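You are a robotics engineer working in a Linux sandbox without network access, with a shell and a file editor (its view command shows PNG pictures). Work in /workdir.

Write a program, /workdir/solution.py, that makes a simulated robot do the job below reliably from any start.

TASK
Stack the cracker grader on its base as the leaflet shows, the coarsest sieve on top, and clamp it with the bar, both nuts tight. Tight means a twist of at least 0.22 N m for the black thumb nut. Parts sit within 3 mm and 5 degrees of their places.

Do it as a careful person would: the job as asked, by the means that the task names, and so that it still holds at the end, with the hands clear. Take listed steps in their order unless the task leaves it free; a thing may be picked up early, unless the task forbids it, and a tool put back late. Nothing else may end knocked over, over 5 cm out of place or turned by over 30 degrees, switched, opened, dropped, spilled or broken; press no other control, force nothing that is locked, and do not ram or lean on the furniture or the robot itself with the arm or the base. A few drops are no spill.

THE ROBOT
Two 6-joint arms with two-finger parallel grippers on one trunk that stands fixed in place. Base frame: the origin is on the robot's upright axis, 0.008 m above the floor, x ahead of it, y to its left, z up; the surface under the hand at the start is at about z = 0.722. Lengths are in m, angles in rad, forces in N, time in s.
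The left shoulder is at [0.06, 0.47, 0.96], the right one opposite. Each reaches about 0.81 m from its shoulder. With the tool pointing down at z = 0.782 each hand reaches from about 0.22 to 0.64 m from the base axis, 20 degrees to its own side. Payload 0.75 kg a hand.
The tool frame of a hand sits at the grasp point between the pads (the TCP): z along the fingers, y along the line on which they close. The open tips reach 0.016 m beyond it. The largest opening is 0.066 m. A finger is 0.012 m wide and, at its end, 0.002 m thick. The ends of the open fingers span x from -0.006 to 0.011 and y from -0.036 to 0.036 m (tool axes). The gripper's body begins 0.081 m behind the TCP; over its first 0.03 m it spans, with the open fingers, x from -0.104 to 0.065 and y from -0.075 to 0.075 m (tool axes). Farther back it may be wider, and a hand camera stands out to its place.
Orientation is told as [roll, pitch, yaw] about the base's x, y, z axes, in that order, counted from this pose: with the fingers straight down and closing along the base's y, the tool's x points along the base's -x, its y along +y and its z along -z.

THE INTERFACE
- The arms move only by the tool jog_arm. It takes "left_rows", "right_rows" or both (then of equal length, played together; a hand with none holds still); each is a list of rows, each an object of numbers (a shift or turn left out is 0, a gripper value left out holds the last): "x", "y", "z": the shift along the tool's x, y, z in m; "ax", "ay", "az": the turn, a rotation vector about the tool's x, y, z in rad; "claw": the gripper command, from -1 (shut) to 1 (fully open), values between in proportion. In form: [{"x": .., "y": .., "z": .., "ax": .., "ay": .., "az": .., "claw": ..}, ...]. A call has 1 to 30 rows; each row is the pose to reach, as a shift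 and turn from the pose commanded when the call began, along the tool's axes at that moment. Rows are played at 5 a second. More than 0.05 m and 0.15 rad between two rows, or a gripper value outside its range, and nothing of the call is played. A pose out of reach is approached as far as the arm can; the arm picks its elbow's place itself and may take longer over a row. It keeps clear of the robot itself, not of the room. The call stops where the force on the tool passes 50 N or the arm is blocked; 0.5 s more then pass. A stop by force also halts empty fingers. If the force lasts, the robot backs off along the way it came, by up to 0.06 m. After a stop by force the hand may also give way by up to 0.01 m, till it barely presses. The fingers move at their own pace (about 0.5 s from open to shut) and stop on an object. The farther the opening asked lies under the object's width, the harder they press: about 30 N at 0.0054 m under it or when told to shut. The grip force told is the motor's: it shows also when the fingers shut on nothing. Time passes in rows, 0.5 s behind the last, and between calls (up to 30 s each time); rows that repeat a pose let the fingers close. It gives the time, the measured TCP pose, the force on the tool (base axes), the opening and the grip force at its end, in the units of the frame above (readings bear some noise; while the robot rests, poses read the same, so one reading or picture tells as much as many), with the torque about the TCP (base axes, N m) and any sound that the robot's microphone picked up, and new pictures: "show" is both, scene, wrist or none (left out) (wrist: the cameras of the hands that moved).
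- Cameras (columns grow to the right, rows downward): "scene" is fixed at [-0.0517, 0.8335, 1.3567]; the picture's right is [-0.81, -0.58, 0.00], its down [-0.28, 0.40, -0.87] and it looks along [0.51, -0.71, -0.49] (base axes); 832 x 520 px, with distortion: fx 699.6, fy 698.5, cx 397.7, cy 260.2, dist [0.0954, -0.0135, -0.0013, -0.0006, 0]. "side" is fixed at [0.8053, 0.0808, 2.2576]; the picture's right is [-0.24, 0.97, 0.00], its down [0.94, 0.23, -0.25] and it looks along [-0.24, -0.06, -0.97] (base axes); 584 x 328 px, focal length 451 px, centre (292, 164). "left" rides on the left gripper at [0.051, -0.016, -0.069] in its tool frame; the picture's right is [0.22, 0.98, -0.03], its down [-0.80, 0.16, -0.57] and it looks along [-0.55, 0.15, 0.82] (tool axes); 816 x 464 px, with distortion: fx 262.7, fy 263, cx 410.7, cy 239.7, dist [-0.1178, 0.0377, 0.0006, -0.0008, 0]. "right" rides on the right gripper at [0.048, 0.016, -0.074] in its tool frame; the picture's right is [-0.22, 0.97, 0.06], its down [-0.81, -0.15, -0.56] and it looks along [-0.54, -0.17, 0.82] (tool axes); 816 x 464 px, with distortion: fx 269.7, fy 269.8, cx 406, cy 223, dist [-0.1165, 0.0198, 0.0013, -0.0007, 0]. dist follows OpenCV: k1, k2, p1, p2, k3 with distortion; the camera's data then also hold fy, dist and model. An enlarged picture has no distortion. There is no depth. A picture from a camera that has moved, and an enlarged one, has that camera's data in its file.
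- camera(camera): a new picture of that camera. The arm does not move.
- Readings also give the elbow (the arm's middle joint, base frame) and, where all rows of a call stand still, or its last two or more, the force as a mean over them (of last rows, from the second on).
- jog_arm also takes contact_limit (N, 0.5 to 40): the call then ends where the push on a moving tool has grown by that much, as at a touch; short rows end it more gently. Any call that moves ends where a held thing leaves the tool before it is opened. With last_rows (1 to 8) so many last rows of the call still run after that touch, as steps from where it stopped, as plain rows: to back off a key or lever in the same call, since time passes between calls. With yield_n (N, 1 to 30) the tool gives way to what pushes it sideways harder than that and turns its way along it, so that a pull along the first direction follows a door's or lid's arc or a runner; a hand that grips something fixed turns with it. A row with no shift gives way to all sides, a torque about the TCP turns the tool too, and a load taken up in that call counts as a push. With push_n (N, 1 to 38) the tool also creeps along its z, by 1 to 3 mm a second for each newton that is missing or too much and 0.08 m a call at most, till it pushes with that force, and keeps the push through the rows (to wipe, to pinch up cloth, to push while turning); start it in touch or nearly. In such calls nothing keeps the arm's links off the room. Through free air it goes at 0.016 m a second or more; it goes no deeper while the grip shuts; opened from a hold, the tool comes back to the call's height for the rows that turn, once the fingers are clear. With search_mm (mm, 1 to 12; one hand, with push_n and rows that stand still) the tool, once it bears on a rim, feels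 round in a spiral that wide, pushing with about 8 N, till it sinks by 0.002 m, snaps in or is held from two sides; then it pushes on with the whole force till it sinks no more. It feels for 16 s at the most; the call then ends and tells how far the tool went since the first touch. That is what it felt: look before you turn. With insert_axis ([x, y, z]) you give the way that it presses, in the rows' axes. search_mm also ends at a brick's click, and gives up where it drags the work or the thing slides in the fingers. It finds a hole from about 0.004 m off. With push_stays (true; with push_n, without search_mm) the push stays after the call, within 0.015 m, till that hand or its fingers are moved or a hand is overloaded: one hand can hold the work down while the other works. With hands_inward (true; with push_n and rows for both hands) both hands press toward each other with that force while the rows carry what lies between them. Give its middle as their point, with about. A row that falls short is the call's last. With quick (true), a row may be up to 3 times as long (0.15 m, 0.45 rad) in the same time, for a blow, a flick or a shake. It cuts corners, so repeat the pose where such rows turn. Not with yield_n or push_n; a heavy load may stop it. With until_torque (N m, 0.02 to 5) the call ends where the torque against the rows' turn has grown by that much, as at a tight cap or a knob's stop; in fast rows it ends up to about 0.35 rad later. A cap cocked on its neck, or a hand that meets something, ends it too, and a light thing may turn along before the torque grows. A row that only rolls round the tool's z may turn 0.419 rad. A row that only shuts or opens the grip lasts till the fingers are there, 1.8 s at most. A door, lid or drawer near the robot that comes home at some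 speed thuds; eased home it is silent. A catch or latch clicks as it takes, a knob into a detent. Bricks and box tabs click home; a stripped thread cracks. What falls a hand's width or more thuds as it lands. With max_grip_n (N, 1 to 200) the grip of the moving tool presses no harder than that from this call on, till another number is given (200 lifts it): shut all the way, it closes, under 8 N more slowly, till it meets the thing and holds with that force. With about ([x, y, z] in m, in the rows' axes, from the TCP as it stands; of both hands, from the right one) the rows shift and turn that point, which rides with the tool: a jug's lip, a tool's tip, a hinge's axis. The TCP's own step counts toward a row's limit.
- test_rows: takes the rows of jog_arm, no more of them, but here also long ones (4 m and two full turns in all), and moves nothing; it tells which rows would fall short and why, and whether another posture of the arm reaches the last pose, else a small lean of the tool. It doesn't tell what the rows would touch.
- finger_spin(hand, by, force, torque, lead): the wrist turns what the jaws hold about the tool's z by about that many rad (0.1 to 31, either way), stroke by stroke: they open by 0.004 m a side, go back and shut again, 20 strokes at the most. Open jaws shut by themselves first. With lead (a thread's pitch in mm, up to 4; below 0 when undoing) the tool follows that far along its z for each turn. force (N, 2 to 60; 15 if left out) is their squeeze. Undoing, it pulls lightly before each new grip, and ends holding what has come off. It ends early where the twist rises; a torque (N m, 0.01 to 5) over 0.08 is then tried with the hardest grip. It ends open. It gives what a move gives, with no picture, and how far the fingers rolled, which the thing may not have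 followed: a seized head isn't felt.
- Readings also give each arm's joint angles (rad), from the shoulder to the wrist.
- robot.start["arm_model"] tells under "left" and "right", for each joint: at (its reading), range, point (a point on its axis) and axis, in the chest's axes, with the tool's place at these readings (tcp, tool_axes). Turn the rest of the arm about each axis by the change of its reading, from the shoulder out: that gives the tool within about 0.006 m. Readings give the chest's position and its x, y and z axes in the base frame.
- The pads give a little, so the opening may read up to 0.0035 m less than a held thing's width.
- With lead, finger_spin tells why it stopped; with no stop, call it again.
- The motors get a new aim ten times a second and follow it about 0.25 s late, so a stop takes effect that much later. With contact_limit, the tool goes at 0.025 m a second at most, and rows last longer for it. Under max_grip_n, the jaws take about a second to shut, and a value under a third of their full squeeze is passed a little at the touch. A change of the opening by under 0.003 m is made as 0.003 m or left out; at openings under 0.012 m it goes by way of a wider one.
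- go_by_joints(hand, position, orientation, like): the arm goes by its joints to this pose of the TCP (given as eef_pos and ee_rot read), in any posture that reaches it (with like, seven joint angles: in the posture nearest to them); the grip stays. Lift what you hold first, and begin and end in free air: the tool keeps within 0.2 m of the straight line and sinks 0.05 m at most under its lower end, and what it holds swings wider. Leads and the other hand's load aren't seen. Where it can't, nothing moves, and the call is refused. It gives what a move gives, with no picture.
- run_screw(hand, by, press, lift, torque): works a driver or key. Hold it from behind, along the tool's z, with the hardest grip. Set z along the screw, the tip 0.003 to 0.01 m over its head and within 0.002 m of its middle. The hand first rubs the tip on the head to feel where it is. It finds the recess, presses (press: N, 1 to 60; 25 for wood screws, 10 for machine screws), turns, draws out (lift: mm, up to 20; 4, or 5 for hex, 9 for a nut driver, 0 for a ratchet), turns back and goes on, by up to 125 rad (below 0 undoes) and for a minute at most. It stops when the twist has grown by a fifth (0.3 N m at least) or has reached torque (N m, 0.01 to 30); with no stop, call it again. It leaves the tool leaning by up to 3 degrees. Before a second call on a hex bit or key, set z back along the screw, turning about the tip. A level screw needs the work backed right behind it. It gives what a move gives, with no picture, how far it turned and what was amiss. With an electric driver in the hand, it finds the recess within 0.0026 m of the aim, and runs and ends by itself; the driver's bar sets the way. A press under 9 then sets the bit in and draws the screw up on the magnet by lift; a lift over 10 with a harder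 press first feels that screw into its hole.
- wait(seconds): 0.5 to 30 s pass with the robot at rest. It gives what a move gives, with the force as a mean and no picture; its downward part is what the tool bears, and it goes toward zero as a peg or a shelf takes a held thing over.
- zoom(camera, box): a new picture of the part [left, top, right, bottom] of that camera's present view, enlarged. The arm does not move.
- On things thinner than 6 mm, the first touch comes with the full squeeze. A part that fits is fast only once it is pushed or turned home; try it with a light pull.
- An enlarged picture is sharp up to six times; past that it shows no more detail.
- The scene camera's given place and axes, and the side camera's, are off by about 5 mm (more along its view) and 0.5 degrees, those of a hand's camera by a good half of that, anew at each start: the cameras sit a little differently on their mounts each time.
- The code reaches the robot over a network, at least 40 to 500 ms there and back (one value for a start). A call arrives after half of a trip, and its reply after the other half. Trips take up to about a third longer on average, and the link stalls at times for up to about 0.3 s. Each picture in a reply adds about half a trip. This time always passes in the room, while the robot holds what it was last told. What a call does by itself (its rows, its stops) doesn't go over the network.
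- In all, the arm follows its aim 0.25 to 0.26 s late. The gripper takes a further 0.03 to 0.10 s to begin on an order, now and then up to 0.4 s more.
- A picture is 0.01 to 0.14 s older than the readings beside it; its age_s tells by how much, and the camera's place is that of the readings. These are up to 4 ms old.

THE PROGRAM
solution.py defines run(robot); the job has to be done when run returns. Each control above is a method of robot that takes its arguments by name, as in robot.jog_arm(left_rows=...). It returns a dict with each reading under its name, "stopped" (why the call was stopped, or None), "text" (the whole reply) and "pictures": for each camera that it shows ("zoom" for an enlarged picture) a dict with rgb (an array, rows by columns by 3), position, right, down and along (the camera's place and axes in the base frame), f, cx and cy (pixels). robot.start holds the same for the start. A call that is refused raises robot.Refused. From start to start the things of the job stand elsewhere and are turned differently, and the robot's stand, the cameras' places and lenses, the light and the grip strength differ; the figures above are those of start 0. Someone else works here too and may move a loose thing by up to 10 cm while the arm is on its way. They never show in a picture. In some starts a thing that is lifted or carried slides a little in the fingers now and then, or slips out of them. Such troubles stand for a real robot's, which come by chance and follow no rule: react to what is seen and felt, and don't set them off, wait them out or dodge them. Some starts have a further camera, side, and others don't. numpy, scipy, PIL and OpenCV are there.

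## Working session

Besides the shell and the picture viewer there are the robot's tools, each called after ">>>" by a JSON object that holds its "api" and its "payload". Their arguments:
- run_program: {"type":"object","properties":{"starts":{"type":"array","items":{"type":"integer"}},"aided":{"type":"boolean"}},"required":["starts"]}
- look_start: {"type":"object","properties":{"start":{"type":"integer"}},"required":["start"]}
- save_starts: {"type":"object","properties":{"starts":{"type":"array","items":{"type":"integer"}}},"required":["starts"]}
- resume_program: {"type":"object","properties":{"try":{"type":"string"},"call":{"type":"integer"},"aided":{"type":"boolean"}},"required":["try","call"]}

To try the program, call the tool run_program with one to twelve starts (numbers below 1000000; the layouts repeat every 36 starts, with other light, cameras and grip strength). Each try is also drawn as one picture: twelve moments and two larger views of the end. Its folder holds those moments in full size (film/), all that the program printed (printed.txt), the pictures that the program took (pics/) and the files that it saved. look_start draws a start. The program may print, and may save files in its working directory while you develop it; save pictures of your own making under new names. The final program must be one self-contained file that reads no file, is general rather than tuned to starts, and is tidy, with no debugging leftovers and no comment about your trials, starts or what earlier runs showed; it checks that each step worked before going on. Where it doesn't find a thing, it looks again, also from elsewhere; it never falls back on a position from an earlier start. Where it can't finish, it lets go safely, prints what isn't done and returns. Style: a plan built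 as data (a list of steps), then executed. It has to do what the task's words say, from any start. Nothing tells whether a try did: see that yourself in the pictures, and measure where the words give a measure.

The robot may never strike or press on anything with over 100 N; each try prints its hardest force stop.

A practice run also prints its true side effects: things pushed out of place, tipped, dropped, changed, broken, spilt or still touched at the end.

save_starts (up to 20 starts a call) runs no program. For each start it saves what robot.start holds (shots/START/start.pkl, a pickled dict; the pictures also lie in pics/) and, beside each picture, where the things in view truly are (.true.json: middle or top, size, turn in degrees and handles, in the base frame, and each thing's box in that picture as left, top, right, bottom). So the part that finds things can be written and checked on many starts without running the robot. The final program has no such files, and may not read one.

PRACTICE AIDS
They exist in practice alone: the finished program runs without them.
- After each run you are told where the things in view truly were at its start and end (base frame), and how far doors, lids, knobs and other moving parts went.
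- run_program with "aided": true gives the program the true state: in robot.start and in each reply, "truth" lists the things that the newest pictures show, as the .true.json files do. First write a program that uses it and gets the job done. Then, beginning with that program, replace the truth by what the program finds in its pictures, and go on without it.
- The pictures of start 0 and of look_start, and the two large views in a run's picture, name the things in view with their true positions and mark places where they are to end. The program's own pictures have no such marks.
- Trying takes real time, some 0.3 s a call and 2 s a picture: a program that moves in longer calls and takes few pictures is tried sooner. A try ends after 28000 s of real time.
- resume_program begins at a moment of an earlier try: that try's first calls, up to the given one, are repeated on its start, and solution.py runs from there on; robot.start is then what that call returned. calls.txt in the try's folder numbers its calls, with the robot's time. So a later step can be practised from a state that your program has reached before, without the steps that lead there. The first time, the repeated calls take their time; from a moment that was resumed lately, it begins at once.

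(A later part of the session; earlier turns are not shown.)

View /tmp/v.png

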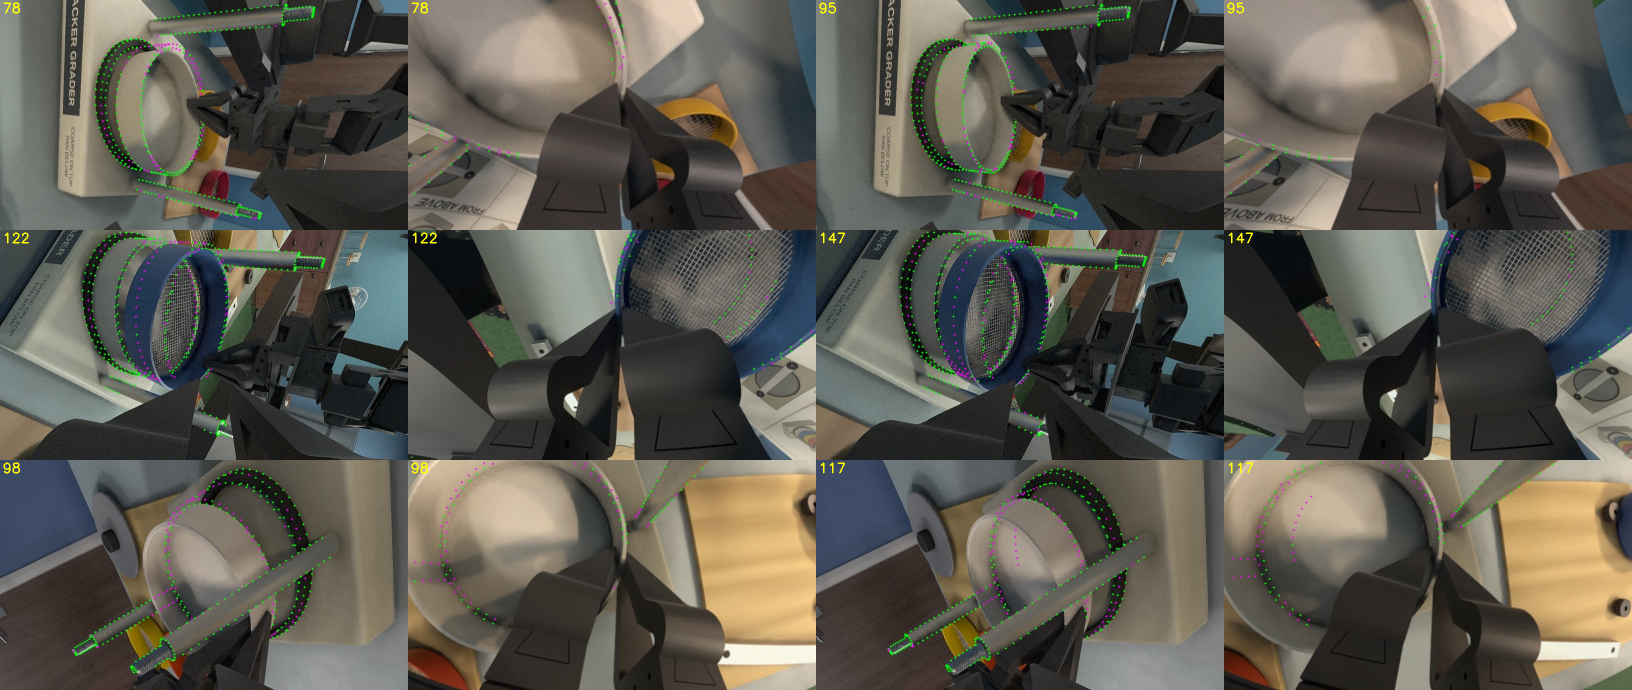

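```bash
cd /workdir && wc -l src/* && cat src/k_job.py
```

```text
   101 src/a_geometry.py
   218 src/b_arm.py
   200 src/c_view.py
   169 src/d_shapes.py
   142 src/e_fit.py
   145 src/f_room.py
    73 src/g_grip.py
    89 src/h_find.py
    47 src/i_leaflet.py
   106 src/j_wrench.py
   583 src/k_job.py
    46 src/l_plan.py
  1919 total
# ---------------------------------------------------------------- the job

# A part's place on the base (mm): along the line of the posts, its foot's height, and how far above that it first touches.
Seat = namedtuple("Seat", "x z entry")
LAYER_SEATS = [Seat(0, 45.6 + 28.05 * layer, 7) for layer in range(5)]
BAR_SEAT = Seat(0, 184, 22)
ONE_HANDED = (LID, NUT)

TABLE_HEIGHTS = np.arange(0.7, 0.765, 0.008)
TABLE_MIDDLE, TABLE_HALF = (0.5, 0.05), (0.32, 0.75)
LOOSE_DOUBT = doubt_of(3 * MM, 4 * MM, 0.05, 0.03)


class Job:
    """What is known of the grader, and the steps that put it together. A step raises Trouble where it
    did not work, and may then be taken again."""

    def __init__(self, robot):
        self.arms = [Arm(robot, name) for name in ("left", "right")]
        self.room = Room(self.arms, TABLE_HEIGHTS[-1])
        self.things = self.room.things
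        self.base = Thing("base", BASE)
        self.layers = [Thing("pan", PAN), Thing("fine sieve", SIEVE, colour="blue"),
                       Thing("medium sieve", SIEVE, colour="yellow"), Thing("coarse sieve", SIEVE, colour="red"),
                       Thing("lid", LID, colour="black")]
        self.bar = Thing("bar", BAR)
        self.nuts = [Thing("nut", NUT, colour="black") for _ in range(2)]
        self.nut_for, self.cleared, self.astray, self.tried, self.grips_used = {}, [], set(), set(), []
        self.survey, self.surveys, self.spots, self.sheets, self.ground = [], 0, None, [], []

    # ---- looking

    def look_around(self):
        """Pictures of the whole table, from other postures each time."""
        random, views = np.random.default_rng(self.surveys), []
        for arm in self.arms:
            self.room.rest(arm)
        for arm in self.arms:
            for posture in SURVEY + bool(self.surveys) * random.uniform(-1, 1, SURVEY.shape) * [0.1, 0, 0, 0.15, 0.1, 0.3]:
                arm.follow([on_side(arm, posture)], 1.3)
                views.append(self.room.photo(arm))
            arm.follow([on_side(arm, REST)], 1.3)
        self.surveys += 1
        return views

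    def nearest_arm(self, place):
        return min(self.arms, key=lambda arm: norm(arm.shoulder - place))

    def calibrate(self):
        for arm in self.arms:
            arm.aim_anew()
            arm.follow([arm.q + [0, -0.15, 0, 0, 0.1, 0], on_side(arm, REST)])
        self.survey += self.look_around()
        self.spots, doubt = calibrate(self.arms, self.survey)
        LOG('calibrated',len(self.spots),round(doubt*1000,2))#DBG
        if doubt > 1.3 * MM:
            raise Trouble("the pictures do not tell where the hands are")

    def search_for_base(self, views):
        """Find the base's ring, or the topmost part on it, anywhere on the table; then the line of its posts."""
        stacked = [part for part in [*self.layers, self.bar] if part.carrier is self.base]
        if stacked:
            top, above = copy.copy(stacked[-1]), stacked[-1].own
            top.ride_on(None)
            found = find(top, doubt_of(3 * MM, MM, turn=0.03), views, [], TABLE_MIDDLE, TABLE_HALF, [top.place[2]])
        else:
            top, above = Thing("ring", RING, scale=self.base.scale, colour="black"), np.eye(4)
            found = find(top, doubt_of(2 * MM, 4 * MM, size=0.04), views, [], TABLE_MIDDLE, TABLE_HALF, TABLE_HEIGHTS)
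        if not found:
            return False
        options = []
        for yaw in np.arange(0, 180, 15) * DEG if top.shape.round else (0, np.pi):
            self.base.pose, self.base.scale = top.pose @ frame(about(Z, yaw)) @ inv(above), top.scale
            options.append((search(self.base, doubt_of(tilt=0.005, turn=0.08), views, self.things), self.base.pose))
        self.base.pose = max(options, key=score_of)[1]
        return recognise(self.base, doubt_of(2 * MM, 2 * MM, 0.01, 0.02, 0 if stacked else 0.02), views, self.things)

    def find_base(self):
        if not self.search_for_base(self.survey):
            self.survey = self.look_around()
            raise Trouble("the base is not to be seen")
        self.room.table = self.base.place[2]
        self.sheets = standing_sheets(self.spots, self.room.table)
        self.room.obstacles += self.sheets
        self.things.append(self.base)
        self.ground += list(self.base.at(grid((-90, 90), (-65, 65), [0])))

    def search_for(self, part, views, middle, half, heights=(MM, BOARD + MM)):
        """Find a loose part; it is taken to lie level unless it clearly rests on an edge."""
        if not find(part, LOOSE_DOUBT, views, self.things, middle, half, self.room.table + np.array(heights)):
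            return False
        turn = part.pose[:3, :3]
        if not part.shape.round:
            along = unit(turn[:, 0] * [1, 1, abs(turn[2, 0]) > 1.5 * DEG])
            turn = np.c_[along, unit(np.cross(Z, along)), unit(np.cross(along, np.cross(Z, along)))]
        elif tilt_of(part.pose) * part.radius < 4.5 * MM:
            turn = np.eye(3)
        part.pose = frame(turn, part.at(Z * part.shape.face / MM)) @ frame(shift=-Z * part.shape.face * part.scale)
        LOG('found',part.name,part.place*1000,round(tilt_of(part.pose)/DEG,1),TRUE(part))#DBG
        return True

    def find_parts(self):
        for part in [*self.layers[::-1], self.bar, *self.nuts]:
            if part not in self.things:
                part.scale = self.base.scale
                if not self.search_for(part, self.survey, TABLE_MIDDLE, TABLE_HALF):
                    self.survey = self.look_around()
                    raise Trouble(f"the {part.name} is not to be seen")
                self.things.append(part)
                self.ground.append(part.place)

    def read_leaflet(self):
        for distance, elevation in ((0.4, 0.7), (0.3, 1.0), (0.5, 0.45)):
            for sheet in sorted(self.sheets, key=lambda sheet: norm(sheet.place - self.base.place)):
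                points = sheet.at(grid((-200, -100, 0, 100, 200), (-130, -50, 30, 110), [5]))
                arm = self.nearest_arm(sheet.place)
                self.room.travel(arm, self.room.vantage(arm, points, distance, elevation, facing=sheet.pose[:3, 2]))
                upper = upper_colour(sheet, self.room.photo(arm, points), self.things)
                if upper:
                    self.layers[1:3] = sorted(self.layers[1:3], key=lambda sieve: sieve.colour == upper)
                    return
        self.survey += self.look_around()
        self.sheets = standing_sheets(calibrate(self.arms, self.survey)[0], self.room.table)
        self.room.obstacles[1:] = self.sheets
        raise Trouble("the leaflet does not show the sieves' order")

    def seat_pose(self, seat, like=None):
        """The pose of a part on a seat, turned about the base's axis as the pose `like` is."""
        yaw = 0 if like is None else yaw_of(inv(self.base.pose) @ like)
        if seat == BAR_SEAT:
            yaw = np.pi * np.round(yaw / np.pi)
        return frame(self.base.pose[:3, :3] @ about(Z, yaw), self.base.at([seat.x, 0, seat.z]))

    def measure_base(self, size=0.0):
        """Look at the base closely, from three sides, and give the pictures; where it is gone, look for it."""
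        for _ in range(2):
            free = [arm for arm in self.arms if not arm.held]
            views = self.room.look([free[0], free[-1], free[0]], self.base.outline, 0.28, 0.5, self.base)
            for aside, turn in ((2 * MM, 0.02), (8 * MM, 0.1)):
                if recognise(self.base, doubt_of(aside, MM, 0.006, turn, size), views, self.things, least=0.65):
                    for thing in self.things:
                        thing.scale = self.base.scale
                    self.astray.discard(self.base)
                    LOG('base',self.base.place*1000,self.base.pose[:2,2]/DEG,round(yaw_of(self.base.pose)/DEG,1),round(self.base.scale,4),TRUE(self.base),STACK(self))#DBG
                    return views
            self.put_back()
            if not self.search_for_base(self.look_around()):
                break
        raise Trouble("the base is not to be seen")

    def find_again(self, part):
        """Look for a part where it was, then around there, then all over the table."""
        arm = self.nearest_arm(part.place)
        for hand in self.arms:
            self.room.rest(hand)
        arm.open_to(WIDEST)
        around = np.r_[part.place[:2], self.room.table] + grid((-0.15, 0, 0.15), (-0.15, 0, 0.15), [0.02])
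        views = self.room.look([arm] * 3, np.vstack([around, part.place]), 0.3, 1.1, part)
        raised_up = part.place[2] > self.room.table + 0.03
        anywhere = np.arange(0.02, self.base.height, 0.012)
        if not (raised_up and recognise(part, LOOSE_DOUBT, views, self.things) or self.search_for(part, views, part.place, 0.16)):
            views += self.look_around()
            if not (self.search_for(part, views, TABLE_MIDDLE, TABLE_HALF) or self.search_for(part, views, part.place, 0.25, anywhere)):
                raise Trouble(f"the {part.name} is not to be seen")
        self.astray.discard(part)

    def gauge(self, arm, part, seat, looks):
        """Compare a part with its seat in the arm's picture, and in the other hand's from `looks` new places
        (with none, from where it is)."""
        other, small = self.room.other(arm), part.shape is NUT
        points = np.vstack([part.outline, raised(part.pose, -0.04)[:3, 3]])
        if not small:
            points = np.vstack([points, self.base.outline[self.base.local(self.base.outline)[:, 2] > (seat.z - 60) * MM]])
        own = [self.room.photo(arm, points if small else None)]
        views = self.room.look([other] * looks, points, *((0.16, 0.2) if small else (0.22, 0.5)), part, unlike=own)
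        return self.compare(part, seat, (views or [self.room.photo(other, points)]) + own)

    def compare(self, part, seat, views):
        """Fit a part and the base to the same pictures; gives how far the part is from its seat: aside, above and in tilt."""
        base_doubt, undo = doubt_of(MM, 0.4 * MM, 0.001, 0.005), remember(self.things)
        before=[self.base.pose]#DBG
        for doubt in (doubt_of(1.5 * MM, 1.5 * MM, 0.025, 0.015), doubt_of(5 * MM, 5 * MM, 0.12, 0.04)):
            search(self.base, 1.5 * base_doubt, views, self.things)
            search(part, doubt, views, self.things)
            match = refine({self.base: base_doubt, part: doubt}, views, self.things, 2 * VIEW_DOUBT)
            miss = step_to(self.seat_pose(seat, part.pose), part.pose)
            LOG('gauge',part.name,'%.2f'%match,'base',step_to(before[0],self.base.pose)[[0,1,2,5]]*1000,'miss',miss[:5+(not part.shape.round)]*1000,MISS(part,self.base,seat))#DBG
            if match > 0.5:
                return norm(miss[:2]), miss[2], norm(miss[3:])
            undo()
        self.astray.add(self.base)
        raise Trouble(f"the {part.name} and the base are not seen where they should be")

    # ---- taking and putting

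    def reach_for(self, arm, part, grip):
        """Bring the open fingers around a part, looking at it on the way."""
        whole = self.base if part.carrier is self.base else part
        arm.open_to(HANDLES[part.shape].opening * MM)
        self.room.travel(arm, arm.ik(raised(part.pose @ grip, HOVER)))
        for height, doubt in ((0.6 * HOVER, doubt_of(2.5 * MM, 1.5 * MM, 0, 0.02)), (0, doubt_of(MM, 0.7 * MM, 0, 0.01))):
            view = self.room.photo(arm, surroundings(part) if part.shape is NUT else None)
            if not recognise(whole, doubt, [view], self.things, by_colour=height > 0):
                self.astray.add(whole)
                raise Trouble(f"the {part.name} is not where it was")
            if height:
                arm.glide(raised(part.pose @ grip, height))
                arm.settle(raised(part.pose @ grip, height), 2 * MM, 4)
                arm.glide(part.pose @ grip)
        miss = arm.settle(part.pose @ grip, MM, 6)
        LOG('around',part.name,step_to(part.pose@grip,arm.pose)*1000)#DBG
        if miss > 3 * MM:
            self.astray.add(part)
            raise Trouble(f"the fingers do not get around the {part.name}")

    def take(self, part, move):
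        arm, part.pose = move.arm, move.start
        LOG('take',part.name,arm.name,'effort %.2f'%move.effort,'lean',round(180-tilt_of(move.grip)/DEG))#DBG
        self.grips_used.append((part, arm, move.grip))
        self.reach_for(arm, part, move.grip)
        if part.place[2] < self.room.table + 0.03:
            self.cleared.append(frame(about(Z, yaw_of(part.pose)), part.place))
        self.astray.add(part)
        arm.open_to(0)
        LOG('shut',round(arm.opening*1000,1))#DBG
        if not has_in_fingers(arm, part):
            raise Trouble(f"the fingers missed the {part.name}")
        giver = part.carrier
        arm.hold(part)
        if giver in self.arms:
            giver.held = None
            self.let_go(giver, part)
            self.room.rest(giver)
        else:
            arm.glide(raised(arm.pose, 0.03))
        self.check_hold(arm)

    def hand_over(self, part, give, take):
        self.room.travel(give.arm, give.arm.ik(give.goal @ inv(part.own)))
        self.check_hold(give.arm)
        give.arm.settle(give.goal, 2 * MM, 4)
        self.take(part, take._replace(start=part.pose @ inv(give.goal) @ take.start))

    def check_hold(self, arm):
        """See that the part is still in the fingers, and how it lies in them."""
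        part = arm.held
        if not has_in_fingers(arm, part):
            raise Trouble(f"the {part.name} slipped out of the fingers")
        view = self.room.photo(arm, part.outline if part.shape is NUT else None)
        for doubt in (doubt_of(2.5 * MM, 1.5 * MM, 0.005, 0.02), doubt_of(5 * MM, 5 * MM, 0.1, 0.05)):
            if recognise(part, doubt, [view], self.things, by_colour=False):
                return

    def let_go(self, arm, part):
        arm.ease()
        if arm.held:
            arm.hold(None)
        arm.open_to((HANDLES[part.shape].width * part.scale + 13) * MM)
        arm.back_off()

    def set_down(self, arm, place):
        """Lower the held part onto the bar, or onto the table or a board, whichever it meets."""
        part = arm.held
        self.room.travel(arm, arm.ik(raised(place, 0.03) @ inv(part.own)))
        self.check_hold(arm)
        arm.settle(raised(place, 0.02), 2 * MM, 4)
        if place[2, 3] > self.room.table + 0.03:
            feel_down(arm, place, MM)
        else:
            for height in np.arange(0.006, -0.02, -0.004):
                arm.glide(raised(place, height) @ inv(part.own), learn=False)
                LOG('lower',round(height*1000),step_to(place,part.pose)*1000)#DBG
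                if part.place[2] > place[2, 3] + height + 4 * MM:
< truncated lines 288-314 >
...  def free_places(self, part):
        """Places between the arms where the table has room for a round part and shows no edge, each with a cost."""
        middle = np.array([0.42, 0, self.room.table + BOARD / 2])
        cells = level_cells(middle, 0.4) + Z * middle[2]
        views = self.room.look(self.arms, middle + grid((-0.15, 0, 0.15), (-0.25, 0, 0.25), [0]), 0.4, 1.2)
        edges, shown = chart(views, cells, self.things)
        rough = np.where(shown, ndimage.gaussian_filter(abs(edges), 1), 0.55)
        hull = cv2.convexHull(np.array(self.ground, np.float32)[:, :2].copy())
        options, chosen = [], []
        for point in middle + grid(np.arange(-0.2, 0.2, 0.015), np.arange(-0.24, 0.25, 0.015), [0]):
            outside = -cv2.pointPolygonTest(hull, tuple(point[:2]), True)
            if outside < part.radius + 8 * MM and (gap := self.gap_around(part, frame(shift=point))) > 0.01:
                roughness = rough[norm(cells - point) < part.radius + 8 * MM].max()
                far = sum(max(norm((point - arm.shoulder)[:2]) - 0.52, 0) ** 2 for arm in self.arms)
                cost = (8 if part.shape is NUT else 2) * roughness ** 2 + 0.5 * max(1.5 - gap / 0.015, 0)
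                if outside < 0 or roughness < 0.4:
                    options.append((cost + 50 * far + max(1 - gap / 0.06, 0), cost, point))
        for _, cost, point in sorted(options, key=score_of):
            if len(chosen) < 30 and all(norm(point - other[:3, 3]) > 0.025 for _, other in chosen):
                chosen.append((cost, frame(shift=point)))
        im=cv2.cvtColor((rough*400).clip(0,255).astype(np.uint8),8); [cv2.circle(im,tuple(((p[1::-1,3]-cells[0,0,1::-1])/CELL).astype(int).tolist()),2,(0,255-min(255,int(c*200)),255),-1) for c,p in chosen]; cv2.imwrite(f'rough{self.arms[0].robot.n}.png',im[::-1,::-1])#DBG
        return chosen

    def passing_places(self, part):
        """Where a part can change hands, each place with a cost and the room that each hand has there.

        A part with room for two hands is passed in the air, each hand keeping to its side; the others are set down.
        """
        if part.shape not in ONE_HANDED:
            for x, y, z in grid((0.3, 0.35, 0.4), (-0.1, -0.05, 0, 0.05, 0.1), (0.1, 0.18, 0.26)):
                place, parted = frame(about(Z, np.pi / 2), (x, y, self.room.table + z)), copy.copy(self.room)
                parted.obstacles = parted.obstacles + [Thing("border", Shape(boxes=[(4, 500, -300, 500)]), place)]
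                if self.gap_around(part, place) > 0.035:
                    yield 0.3 + z + 2 * (0.4 - x), place, parted
            return
        for cost, place in self.free_places(part):
            yield cost, place, self.room
        if self.bar.carrier is self.base:
            for x in range(-45, 46, 15):
                yield 0.5, self.seat_pose(Seat(x, NUT_ON_BAR, 0)), self.room

    def moves_to(self, part, seat):
        """For each arm: the efforts of its grips at a seat. A grip that has been tried on this part counts as harder."""
        goal, found = self.seat_pose(seat), {}
        for arm in self.arms:
            found[arm] = efforts(self.room, arm, part, goal, seat.entry * MM + 0.02)
            for grip in [used[2] for used in self.grips_used if used[:2] == (part, arm)]:
                found[arm] += 0.5 * (norm(step_to(grips_on(part), grip)[:, None]) < 0.1)
            if part.shape is NUT:
                sweep = sweeps(self.room, arm, part, goal, grips_on(part))
                found[arm] += np.where(sweep > 3.5 * NOTCH, 0.4 / np.clip(sweep, NOTCH, 3), np.inf)
        return goal, found

    def fetch(self, part, seat, passed=False):
        """Take a part with a hand that reaches its seat; where that is awkward, the other hand passes it on."""
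        if part in self.astray:
            self.find_again(part)
        goal, puts = self.moves_to(part, seat)
        takes = {arm: efforts(self.room, arm, part, part.pose) for arm in self.arms}
        ways = [(move.effort, move) for move in (best_move(arm, part, part.pose, takes[arm], goal, puts[arm]) for arm in self.arms)]
        if min(ways, key=score_of)[0] > 2.1 and not passed:
            for cost, place, room in self.passing_places(part):
                there = {arm: efforts(room, arm, part, place) for arm in self.arms}
                for giver, taker in (self.arms, self.arms[::-1]):
                    give = best_move(giver, part, part.pose, takes[giver], place, there[giver])
                    take = best_move(taker, part, place, there[taker], goal, puts[taker])
                    ways.append((cost + give.effort + take.effort, give, take))
            LOG('relay? direct %.2f best %.2f'%(min(ways[:2],key=score_of)[0],min(ways,key=score_of)[0]),min(ways,key=score_of)[1].goal[:3,3])#DBG
        effort, move, *onward = min(ways, key=score_of)
        if np.isinf(effort):
            self.astray.add(part)
            raise Trouble(f"no hand can bring the {part.name} to its place")
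        self.take(part, move)
        if onward and part.shape in ONE_HANDED:
            self.set_down(move.arm, move.goal)
            self.fetch(part, seat, passed=True)
        elif onward:
            self.hand_over(part, move, *onward)

    def lower_onto(self, part, seat):
        """Bring a part onto its seat and keep hold of it; gives the arm."""
        if self.base in self.astray:
            self.measure_base()
        if not any(arm.held for arm in self.arms):
            self.fetch(part, seat)
        arm, = [arm for arm in self.arms if arm.held]
        entry, on_stud = seat.entry * part.scale * MM, part not in self.layers
        grips = inv(part.own)[None]
        effort = efforts(self.room, arm, part, self.seat_pose(seat), entry + 0.015, grips)[0]
        if part.shape is NUT:
            effort += 0.4 / np.clip(sweeps(self.room, arm, part, self.seat_pose(seat), grips)[0], 0.01, 3)
        if np.isinf(effort.min()):
            self.put_back()
            raise Trouble(f"the {part.name} lies badly in the fingers")
        turned = alike(part, self.seat_pose(seat))[effort.argmin()]

        def above(height):
            return raised(self.seat_pose(seat, turned), height)

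        self.room.travel(arm, arm.ik(above(entry + 0.015) @ inv(part.own)))
        self.check_hold(arm)
        for _ in range(3):
            arm.glide(above(entry + 9 * MM) @ inv(part.own))
            self.gauge(arm, part, seat, 1 + on_stud)
            below = [layer for layer in self.layers if layer.carrier is self.base and not on_stud]
            off_centre = (below[-1].place - self.base.at(Z * (seat.z - 28))) * [0.6, 0.6, 0] if below else np.zeros(3)
            feel_down(arm, frame(shift=off_centre) @ above(0), entry)
            aside, height, _ = self.gauge(arm, part, seat, 0)
            if aside < (2.3 if part.shape is NUT else 4) * MM and height < (1 if part.shape is NUT else 3) * MM:
                if not on_stud:
                    arm.settle(above(0.5 * MM), 0.9 * MM, 4)
                return arm
            arm.glide(raised(arm.pose, entry + 0.016 - height))
            arm.settle(above(entry + 0.016), 2 * MM, 3)
        self.put_back()
        raise Trouble(f"the {part.name} does not go onto its place")

    def sits(self, part, seat):
        """Whether a part lies on its seat; a little more leeway is given once it has been set right."""
        miss = step_to(self.seat_pose(seat, part.pose), part.pose)
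        return norm(miss[:2]) < (2.8 if part in self.tried else 2) * MM and abs(miss[2]) < 2 * MM and norm(miss[3:]) < 2.5 * DEG

    def fit(self, part, seat):
        if part in self.astray and not part.carrier:
            self.find_again(part)
        if part.carrier or not self.sits(part, seat):
            again = norm(part.place - self.seat_pose(seat)[:3, 3]) < 5 * MM
            arm = self.lower_onto(part, seat)
            self.let_go(arm, part)
            self.gauge(arm, part, seat, 0)
            self.astray.discard(part)
            if again:
                self.tried.add(part)
        if not self.sits(part, seat):
            raise Trouble(f"the {part.name} does not sit right")
        part.ride_on(self.base)
        part.own = frame(about(Z, yaw_of(part.own)), [*part.own[:2, 3], seat.z * part.scale * MM])
        LOG('fitted',part.name,TRUE(self.base),STACK(self))#DBG

    def stack(self, layer):
        self.fit(self.layers[layer], LAYER_SEATS[layer])

    def lay_bar(self):
        self.fit(self.bar, BAR_SEAT)

    def put_on_stud(self, nut, x):
        """Note that a nut is on the stud at x, as high as it was seen."""
        nut.ride_on(self.base)
        nut.own = frame(about(Z, yaw_of(nut.own)), [x * nut.scale * MM, 0, nut.own[2, 3]])

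    def start_nut(self, x):
        """Set a nut on the stud at x and give it half a turn."""
        seat = Seat(x, NUT_ON_STUD, 1.7)
        spare = [nut for nut in self.nuts if nut.carrier is not self.base]
        nut = self.nut_for.setdefault(x, min(spare, key=lambda nut: norm(nut.place - self.seat_pose(seat)[:3, 3])))
        if nut in self.astray and not nut.carrier:
            self.find_again(nut)
        if nut.carrier or norm((nut.place - self.seat_pose(seat)[:3, 3]) * [1, 1, 0.3]) > 3 * MM:
            arm = self.lower_onto(nut, seat)
            self.room.rest(self.room.other(arm))
            grip = inv(nut.own)
            arm.hold(None)
            self.put_on_stud(nut, x)
            try:
                wrench = Wrench(self.room, arm, nut, raised(grip, -MM))
                wrench.run_down(wrench.turn_left - np.pi)
                wrench.let_go()
            finally:
                nut.ride_on(None)
            aside, _, tilt = self.gauge(arm, nut, seat, 1)
            if aside > 2 * MM or tilt > 8 * DEG:
                raise Trouble("the nut has not taken the thread")
        self.put_on_stud(nut, x)
        self.astray.discard(nut)

    def nut_gap(self, x):
        """Look at the base, and see how far the nut at x is above the bar."""
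        nut, views = self.nut_for[x], self.measure_base()
        views += self.room.look(self.arms, surroundings(nut), 0.18, 0.3, nut)
        nut.ride_on(None)
        self.astray.add(nut)
        aside, gap, _ = self.compare(nut, Seat(x, NUT_ON_BAR, 0), views)
        if aside > 2 * MM:
            raise Trouble("the nut is not on its stud")
        self.put_on_stud(nut, x)
        self.astray.discard(nut)
        return gap

    def tighten_nut(self, x):
        nut = self.nut_for[x]
        if nut.carrier is not self.base:
            self.start_nut(x)
        if self.base in self.astray:
            self.nut_gap(x)
        moves = []
        for arm in self.arms:
            take = efforts(self.room, arm, nut, nut.pose) + 3 / (sweeps(self.room, arm, nut, nut.pose, grips_on(nut)) + 0.01)
            moves.append(best_move(arm, nut, nut.pose, take))
        _, arm, grip, nut.pose, _ = min(moves, key=score_of)
        self.room.rest(self.room.other(arm))
        self.astray.add(self.base)
        self.reach_for(arm, nut, grip)
        wrench = Wrench(self.room, arm, nut, grip)
        wrench.run_down(4)
        twist = wrench.tighten()
        wrench.let_go()
        gap = self.nut_gap(x)
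        LOG('tightened %.2f gap %.2f left %.1f'%(twist,gap*1000,wrench.turn_left),TRUE(nut),TRUE(self.base))#DBG
        if twist < TIGHT + 0.06 or gap > 1.2 * MM:
            raise Trouble("the nut is not tight on the bar")

    def nudge_lid(self, side, give):
        """Push the lid, and with it the layers below, from one side to the middle with the shut fingers,
        which are taken to give way by `give`."""
        lid = self.layers[-1]
        pose = self.base.pose @ frame(about(Z, np.arctan2(-side[0], side[1])), lid.own[2, 3] * Z)
        rim = Thing("lid's rim", BESIDE_LID, pose, lid.scale)
        rim.ride_on(self.base)
        askew = (wrap(np.arange(0, 6.28, NOTCH)) / 0.55) ** 4
        moves = [best_move(arm, rim, rim.pose, efforts(self.room, arm, rim, rim.pose) + askew) for arm in self.arms]
        effort, arm, grip, rim.pose, _ = min(moves, key=score_of)
        LOG('nudge',arm.name,'%.2f'%effort,round(180-tilt_of(grip)/DEG),rim.pose[:2,1])#DBG
        if effort > 12:
            raise Trouble("no hand can nudge the lid to the middle")
        self.reach_for(arm, rim, grip)
        gap = (HANDLES[BESIDE_LID].y * lid.scale - 5) * MM - lid.radius + give
        for share in (0.3, 0.55, 0.75, 0.9, 1):
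            arm.settle(rim.pose @ frame(shift=-share * gap * Y) @ grip, 0.7 * MM, 3)
            LOG('push',step_to(np.eye(4),inv(rim.pose)@arm.pose@inv(grip))[:3]*1000,round(gap*1000,1),STACK(self))#DBG
        arm.glide(raised(rim.pose @ grip, 5 * MM))
        arm.back_off()

    def line_up(self):
        """See that no layer has crept aside within its play."""
        give = 3.5 * MM
        for _ in range(3):
            worst = max(self.layers, key=lambda layer: norm(layer.own[:2, 3]))
            if norm(worst.own[:2, 3]) < 2 * MM:
                return
            side = unit(worst.own[:2, 3])
            try:
                self.nudge_lid(side, give)
            except Trouble:
                self.recover()
            self.measure_base()
            give += 0.5 * worst.own[:2, 3] @ side
        if max(norm(layer.own[:2, 3]) for layer in self.layers) > 3 * MM:
            raise Trouble("the layers do not stand in line")

    # ---- after trouble, and at the end

    def recover(self):
        """Note what has left the fingers, and free the hands."""
        for arm in self.arms:
            arm.ease()
            if arm.held and not has_in_fingers(arm, arm.held):
                arm.held.pose = frame(shift=[*arm.held.place[:2], self.room.table])
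                arm.hold(None)
            if not arm.held:
                arm.open_to(min(arm.opening + 0.012, WIDEST))
            if self.room.clearance(arm, arm.q, arm.opening, arm.held) < 0.02:
                arm.back_off()

    def withdraw(self):
        self.put_back()
        for arm in self.arms:
            self.room.travel(arm, on_side(arm, REST))


def feel_down(arm, seat, entry):
    """Lower the held part onto a seat in short steps, each of which also corrects its aim, as far as it goes."""
    part = arm.held
    for height, tries in ((7, 2), (5, 2), (3.5, 3), (2, 5)):
        arm.settle(raised(seat, entry + height * MM), 0.8 * MM, tries)
        LOG('near',height,step_to(raised(seat,entry),part.pose)[:3]*1000)#DBG
    heights = [part.place[2] - seat[2, 3]]
    for count in range(24):
        patience = 3 if heights[-1] < entry + MM else 5
        if heights[-1] < 0.3 * MM or count >= patience and np.ptp(heights[-1 - patience:]) < MM:
            break
        step = 5 * MM if heights[-1] < entry - 3 * MM else 2 * MM
        arm.settle(raised(seat, max(heights[-1] - step, -1.2 * MM)), 0.8 * MM, 1)
        heights.append(part.place[2] - seat[2, 3])
        LOG('down',step_to(seat,part.pose)[:3]*1000)#DBG
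```

```bash
cd /workdir && cat src/e_fit.py src/h_find.py && cat dev/t34.py dev/t35.py
```

```text
# ---------------------------------------------------------------- fitting shapes to pictures

class Scan:
    """A picture's contrast on short lines across the edges of a thing, where it is believed to be.

    `strength[i, j]` is for point i, at `(j - STEPS) * step` across its edge, measured at the thing.
    """
    STEPS = 20

    def __init__(self, view, thing, things, reach):
        self.view, self.thing = view, thing
        eye = view.pose[:3, 3]
        points, directions = thing.edges(eye)
        shown = view.sees(points, things, thing)
        self.points, directions = points[shown], directions[shown]
        self.normals = unit(np.cross(self.points - eye, directions))
        if len(self.points) < 6:
            self.points = self.points[:0]
            return
        pixels = view.project(self.points)
        along = unit(view.project(self.points + 1e-4 * directions) - pixels)
        across = along[:, ::-1] * [1, -1]
        across = across * np.sum(across * (view.project(self.points + 1e-4 * self.normals) - pixels), 1)[:, None] / 1e-4
        self.pixel = 1 / np.median(norm(across))
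        self.step = max(reach / self.STEPS, self.pixel / 2)
        blur = max(0.7, 0.7 * self.step / self.pixel)
        spots = (pixels[:, None] + across[:, None] * self.step * np.arange(-self.STEPS - 1, self.STEPS + 2)[:, None])
        picture = view.blurred(round(blur, 1))
        colours = np.mean([cv2.remap(picture, (spots + 2 * blur * k * along[:, None]).astype(np.float32), None,
                                     cv2.INTER_LINEAR, borderMode=cv2.BORDER_REPLICATE) for k in range(-2, 3)], 0)
        change = norm(colours[:, 2:] - colours[:, :-2]) * np.hypot(blur, 0.9) * self.pixel / self.step
        self.contrast = change / np.sqrt(0.3 + colours[:, 1:-1].mean(2) / 150)
        self.strength = self.contrast ** 2 / (self.contrast ** 2 + 12 * self.contrast + 40)

    def slope(self, origin):
        """How the points move across their edges with a shift, a turn about `origin` and growth from it."""
        arrows = self.points - origin
        return np.c_[self.normals, np.cross(arrows, self.normals), np.sum(arrows * self.normals, 1)]

    def peaks(self):
        """For each point the places of its five sharpest edges, and their strengths."""
        before, here, after = self.contrast[:, :-2], self.contrast[:, 1:-1], self.contrast[:, 2:]
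        strength = self.strength[:, 1:-1] * (here >= before) * (here > after)
        between = np.clip(0.5 * (after - before) / np.maximum(2 * here - before - after, 1e-6), -0.5, 0.5)
        best = np.argsort(-strength, 1)[:, :5]
        return (best + 1 - self.STEPS + np.take_along_axis(between, best, 1)) * self.step, np.take_along_axis(strength, best, 1)


def scans_of(thing, views, things, reach):
    things = things if thing in things else things + [thing]
    return [scan for view in views if len((scan := Scan(view, thing, things, reach)).points)]


def riders_on(carrier, things):
    return [thing for thing in things if thing.carrier is carrier]


def remember(things):
    """Gives a function that puts the things back where they are now believed to be."""
    states = [(thing.own, thing.scale) for thing in things]

    def undo():
        for thing, state in zip(things, states):
            thing.own, thing.scale = state
    return undo


def search(thing, doubt, views, things):
    """Move a thing to the pose, within about twice `doubt`, at which its edges stand out most; gives by how much."""
    random = np.random.default_rng(0)
    doubt = doubt * thing.shape.freedom
    reach = 2.2 * np.hypot(max(doubt[:3]), max(doubt[3:]) * thing.radius) + 1.5 * MM
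    scans = [scan for part in [thing] + riders_on(thing, things) for scan in scans_of(part, views, things, reach)]
    origin = thing.at(Z * thing.shape.face / MM)
    best = np.zeros((1, 7))
    for spread in (1.0, 0.4, 0.16, 0.06):
        tried = best[random.integers(len(best), size=1200)] + spread * random.normal(size=(1200, 7)) * (doubt > 0)
        tried = np.vstack([best, tried])
        score = -0.006 * norm(tried) ** 2
        for scan in scans:
            width = max(0.1 * reach * spread, 0.35 * MM) / scan.step
            table = ndimage.gaussian_filter1d(ndimage.maximum_filter1d(scan.strength, 2 * int(width) + 1), width)
            table = np.pad(table - table.mean(1, keepdims=True), ((0, 0), (1, 1))) / sum(len(s.points) for s in scans)
            column = (tried * doubt) @ scan.slope(origin).T / scan.step + scan.STEPS + 1.5
            score += table[np.arange(len(table)), np.clip(column, 0, table.shape[1] - 1).astype(int)].sum(1)
        best = tried[np.argsort(-score)[:25]]
    change = best[0] * doubt
    place = origin + change[:3] + rot(change[3:6]) @ (thing.place - origin) * (1 + change[6])
    thing.pose, thing.scale = frame(rot(change[3:6]) @ thing.pose[:3, :3], place), thing.scale * (1 + change[6])
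    return score.max()


def refine(doubts, views, things, view_doubt=VIEW_DOUBT, widths=(1.5 * MM, 0.7 * MM, 0.3 * MM)):
    """Fit the poses of some things to the edges in the pictures, allowing for errors in the cameras' poses.

    `doubts` gives for each thing how far it may shift, turn and grow; what rides on it goes along, with some play.
    Gives the share of a thing's visible edges that were found, for the thing and the level shift or turn that they fix worst.
    """
    count = len(doubts)
    doubts = doubts | {rider: doubt_of(0.6 * MM, turn=0.005) * (rider.shape is not NUT)
                       for thing in doubts for rider in riders_on(thing, things)}
    movers = list(doubts)
    spans = np.concatenate([doubts[thing] * thing.shape.freedom for thing in movers] + [view_doubt] * len(views))
    state = np.zeros(len(spans))
    undo = remember(movers)
    originals, views = views, [copy.copy(view) for view in views]
    for width in widths:
        rows = []
        for thing in movers:
            for scan in scans_of(thing, views, things, 4 * width):
                slope = np.zeros((len(scan.points), len(state)))
                for mover in doubts.keys() & {thing, thing.carrier}:
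                    slope[:, 7 * movers.index(mover):][:, :7] = scan.slope(mover.place)
                slope[:, 7 * len(movers) + 6 * views.index(scan.view):][:, :6] = -scan.slope(scan.view.pose[:3, 3])[:, :6]
                rows.append((slope, *scan.peaks(), np.full((len(slope), 1), scan.pixel)))
        if not rows:
            return 0
        normals, places, strength, pixel = map(np.vstack, zip(*rows))
        slope = normals * spans
        places = places + (slope @ state)[:, None]
        for looser in (1.6, 1.3, 1, 1, 1, 1):
            miss = places - (slope @ state)[:, None]
            pull = strength * np.exp(-0.5 * (miss / (looser * np.hypot(width, 0.8 * pixel))) ** 2)
            weight = pull.max(1) / (0.8 * pixel[:, 0] + 0.3 * MM) ** 2
            miss = np.sum(miss * pull ** 2, 1) / (np.sum(pull ** 2, 1) + 1e-12)
            state = state + np.linalg.solve(slope.T @ (slope * weight[:, None]) + np.eye(len(state)),
                                            slope.T @ (weight * miss) - state)
        changes, errors = np.split(state * spans, [7 * len(movers)])
        undo()
        for thing, change in zip(movers[::-1], changes.reshape(-1, 7)[::-1]):
            thing.pose, thing.scale = nudged(thing.pose, change[:6]), thing.scale * (1 + change[6])
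        for view, original, error in zip(views, originals, errors.reshape(-1, 6)):
            view.pose = nudged(original.pose, error)
    DRAW(views,movers,things)#DBG
    found = np.minimum(1, pull.max(1, keepdims=True) / 0.4)
    slopes = [normals[:, 7 * index:][:, :2] for index in range(count)]
    slopes += [normals[:, [7 * index + 5]] / 0.05 for index in range(count) if not movers[index].shape.round]
    return min(linalg.eigvalsh(slope.T @ (slope * found), slope.T @ slope + 0.2 * np.eye(slope.shape[1]))[0] for slope in slopes)


def doubt_of(aside=0.0, up=0.0, tilt=0.0, turn=0.0, size=0.0):
    return np.array([aside, aside, up, tilt, tilt, turn, size])
# ---------------------------------------------------------------- finding things

CELL = 2 * MM


def level_cells(middle, half):
    x, y = (CELL * np.arange(-count, count + 1) for count in np.round(half * np.ones(2) / CELL))
    return np.stack(np.broadcast_arrays(middle[0] + x[:, None], middle[1] + y, 0), -1)


def chart(views, cells, things=()):
    """The edges that the pictures show on a level grid of cells, each as its strength times e^(2i direction),
    and which cells they show at all, past the things."""
    total, count = np.zeros(cells.shape[:2], complex), np.full(cells.shape[:2], 0.5)
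    for view in views:
        seen = view.shows(cells) & (unit(view.pose[:3, 3] - cells)[..., 2] > 0.45)
        seen[seen] = ~hidden_by(things, (), view.pose[:3, 3], cells[seen])
        seen = ndimage.minimum_filter(seen, 5)
        if seen.any():
            colours = cv2.GaussianBlur(view.colours(cells), (0, 0), 1)
            by_x, by_y = np.gradient(colours, axis=(0, 1))
            edges = np.sum((by_y - 1j * by_x) ** 2, 2) / (0.3 + colours.mean(2) / 150)
            total += seen * edges / (abs(edges) + 4 * np.sqrt(abs(edges)) + 6)
            count += seen
    return total / count, count > 1


def likely_poses(thing, views, middle, half, heights):
    """Upright poses within `half` of `middle` at which the pictures show the thing's face, the likeliest first."""
    margin = int(thing.radius / CELL) + 2
    cells = level_cells(middle, np.add(half, margin * CELL))
    points, directions = thing.shape.edges(X)
    on_face = (abs(points[:, 2] - thing.shape.face) < 3 * MM) & (directions[:, 2] == 0)
    best = np.zeros((3, 1, 1))
    for height in heights:
        edges = chart(views, cells + Z * (height + thing.shape.face * thing.scale))[0]
        for yaw in [0] if thing.shape.round else np.arange(0, np.pi, 2 * CELL / thing.radius):
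            stencil = np.zeros((2 * margin + 1,) * 2, complex)
            at = np.round(points[on_face] @ about(Z, yaw).T * thing.scale / CELL).astype(int) + margin
            np.add.at(stencil, (at[:, 0], at[:, 1]), (directions[on_face] @ [1, 1j, 0] * np.exp(1j * yaw)) ** 2)
            score = signal.correlate(edges, stencil, "valid", "fft").real / on_face.sum()
            best = np.where(score > best[0], np.broadcast_arrays(score, height, yaw), best)
    score, height, yaw = best
    peaks = np.argwhere((score == ndimage.maximum_filter(score, 15)) & (score > 0.1))
    return [frame(about(Z, yaw[i, j]), cells[i + margin, j + margin] + Z * height[i, j])
            for i, j in sorted(peaks, key=lambda at: -score[tuple(at)])[:30]]


def colour_of(thing, views, things):
    """The name of the colour that the pictures show where the thing is believed to be."""
    colours = []
    for radius, z in thing.shape.swatches:
        points = thing.at(radius * heading(np.arange(32) * np.pi / 16) + Z * z)
        samples = np.vstack([view.colours(points)[view.sees(points, things + [thing], thing)] for view in views])
        colours.append(np.log(np.median(samples, 0) + 8) if len(samples) else np.full(3, np.nan))
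    if not colours:
        return "pale"
    red, green, blue = colours[0]
    signs = {"red": red - green > 0.7, "yellow": green - blue > 0.75, "blue": blue - red > 0.5,
             "black": np.mean(colours[-1] - colours[0]) > 0.2, "pale": True}
    return max(signs, key=signs.get)


def recognise(thing, doubt, views, things, by_colour=True, least=0.5):
    """Fit a thing near where it is believed to be; False, leaving its pose, where it is not there.

    Glare can hide its colour, so that counts only where its edges leave a doubt.
    """
    undo = remember([thing, *things])
    before=[thing.pose]#DBG
    standing_out = search(thing, doubt, views, things)
    match = refine({thing: doubt}, views, things)
    LOG('rec',thing.name,len(views),step_to(before[0],thing.pose)*1000,'out %.2f match %.2f'%(standing_out,match),colour_of(thing,views,things))#DBG
    by_colour = by_colour and not (match > 0.8 and standing_out > 0.25)
    if match > least and standing_out > 0.08 and (not by_colour or colour_of(thing, views, things) == thing.colour):
        return True
    undo()
    return False


def find(thing, doubt, views, things, middle, half, heights):
    """Look for a thing in a whole area, with its foot at one of the heights; whether it was found."""
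    before, others = thing.pose, [other for other in things if other is not thing]
    for thing.pose in likely_poses(thing, views, middle, half, heights):
        if (all(other.distance(thing.place + Z * thing.height / 2) > 5 * MM for other in others)
                and colour_of(thing, views, others) == thing.colour and recognise(thing, doubt, views, others)):
            return True
    thing.pose = before
    return False
from off import *
def old(self,part,seat,views): return Job.compare(self,part,seat,views)
def aligned(thing,doubt,view,things):
    undo,before,view=remember(things),thing.pose,copy.copy(view)
    search(thing,doubt,[view],things)
    view.pose=before@inv(thing.pose)@view.pose
    undo()
    return view
def hyp(self,part,seat,views,k):
    base_doubt=doubt_of(MM,.4*MM,.001,.005); doubt=doubt_of(1.5*MM,1.5*MM,.025,.015) if k!=3 else doubt_of(5*MM,5*MM,.12,.04)
    search(self.base,1.5*base_doubt,views,self.things)
    if k==1: views=[aligned(self.base,doubt_of(1.2*MM,.8*MM),v,self.things) for v in views]
    if k==2:
        views=[aligned(part,doubt_of(1.5*MM,1*MM),v,self.things) for v in views]
        search(self.base,doubt_of(2*MM,1.2*MM,.001,.005),views,self.things)
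    search(part,doubt,views,self.things)
    match=refine({self.base:base_doubt,part:doubt},views,self.things,2*VIEW_DOUBT)
    return match,step_to(self.seat_pose(seat,part.pose),part.pose)*1000
out={}
for f in sorted(glob.glob('/workdir/cache/g/*.pkl'))[int(sys.argv[1])::2]:
    job,part,seat,views,tm,tilt=restore(f,None); undo=remember(job.things); r=[]
    for k in range(3):
        r.append(hyp(job,part,seat,views,k)); undo()
    out[os.path.basename(f)[4:-4]]=(part.name,len(views),tm,r)
pickle.dump(out,open(f'/tmp/g{sys.argv[1]}.pkl','wb'))
import pickle,numpy as np
np.set_printoptions(precision=1,suppress=True)
o=pickle.load(open('/tmp/g0.pkl','rb'))|pickle.load(open('/tmp/g1.pkl','rb'))
E=[];M=[]
for k,(n,nv,tm,r) in sorted(o.items()):
    e=[np.hypot(*(x[1][:2]-tm[:2])) for x in r]; m=[x[0] for x in r]; E.append(e+[e[np.argmax(m)]]); M.append(m)
    if max(e)>1.6 or min(m)<.7: print(k,n,nv,tm,' | '.join('%.2f %.1f'%(a,b) for a,b in zip(m,e)))
np.set_printoptions(precision=2); print(np.percentile(E,[50,90,99,100],axis=0)); print(np.percentile(M,[1,5,25,50],axis=0))
```

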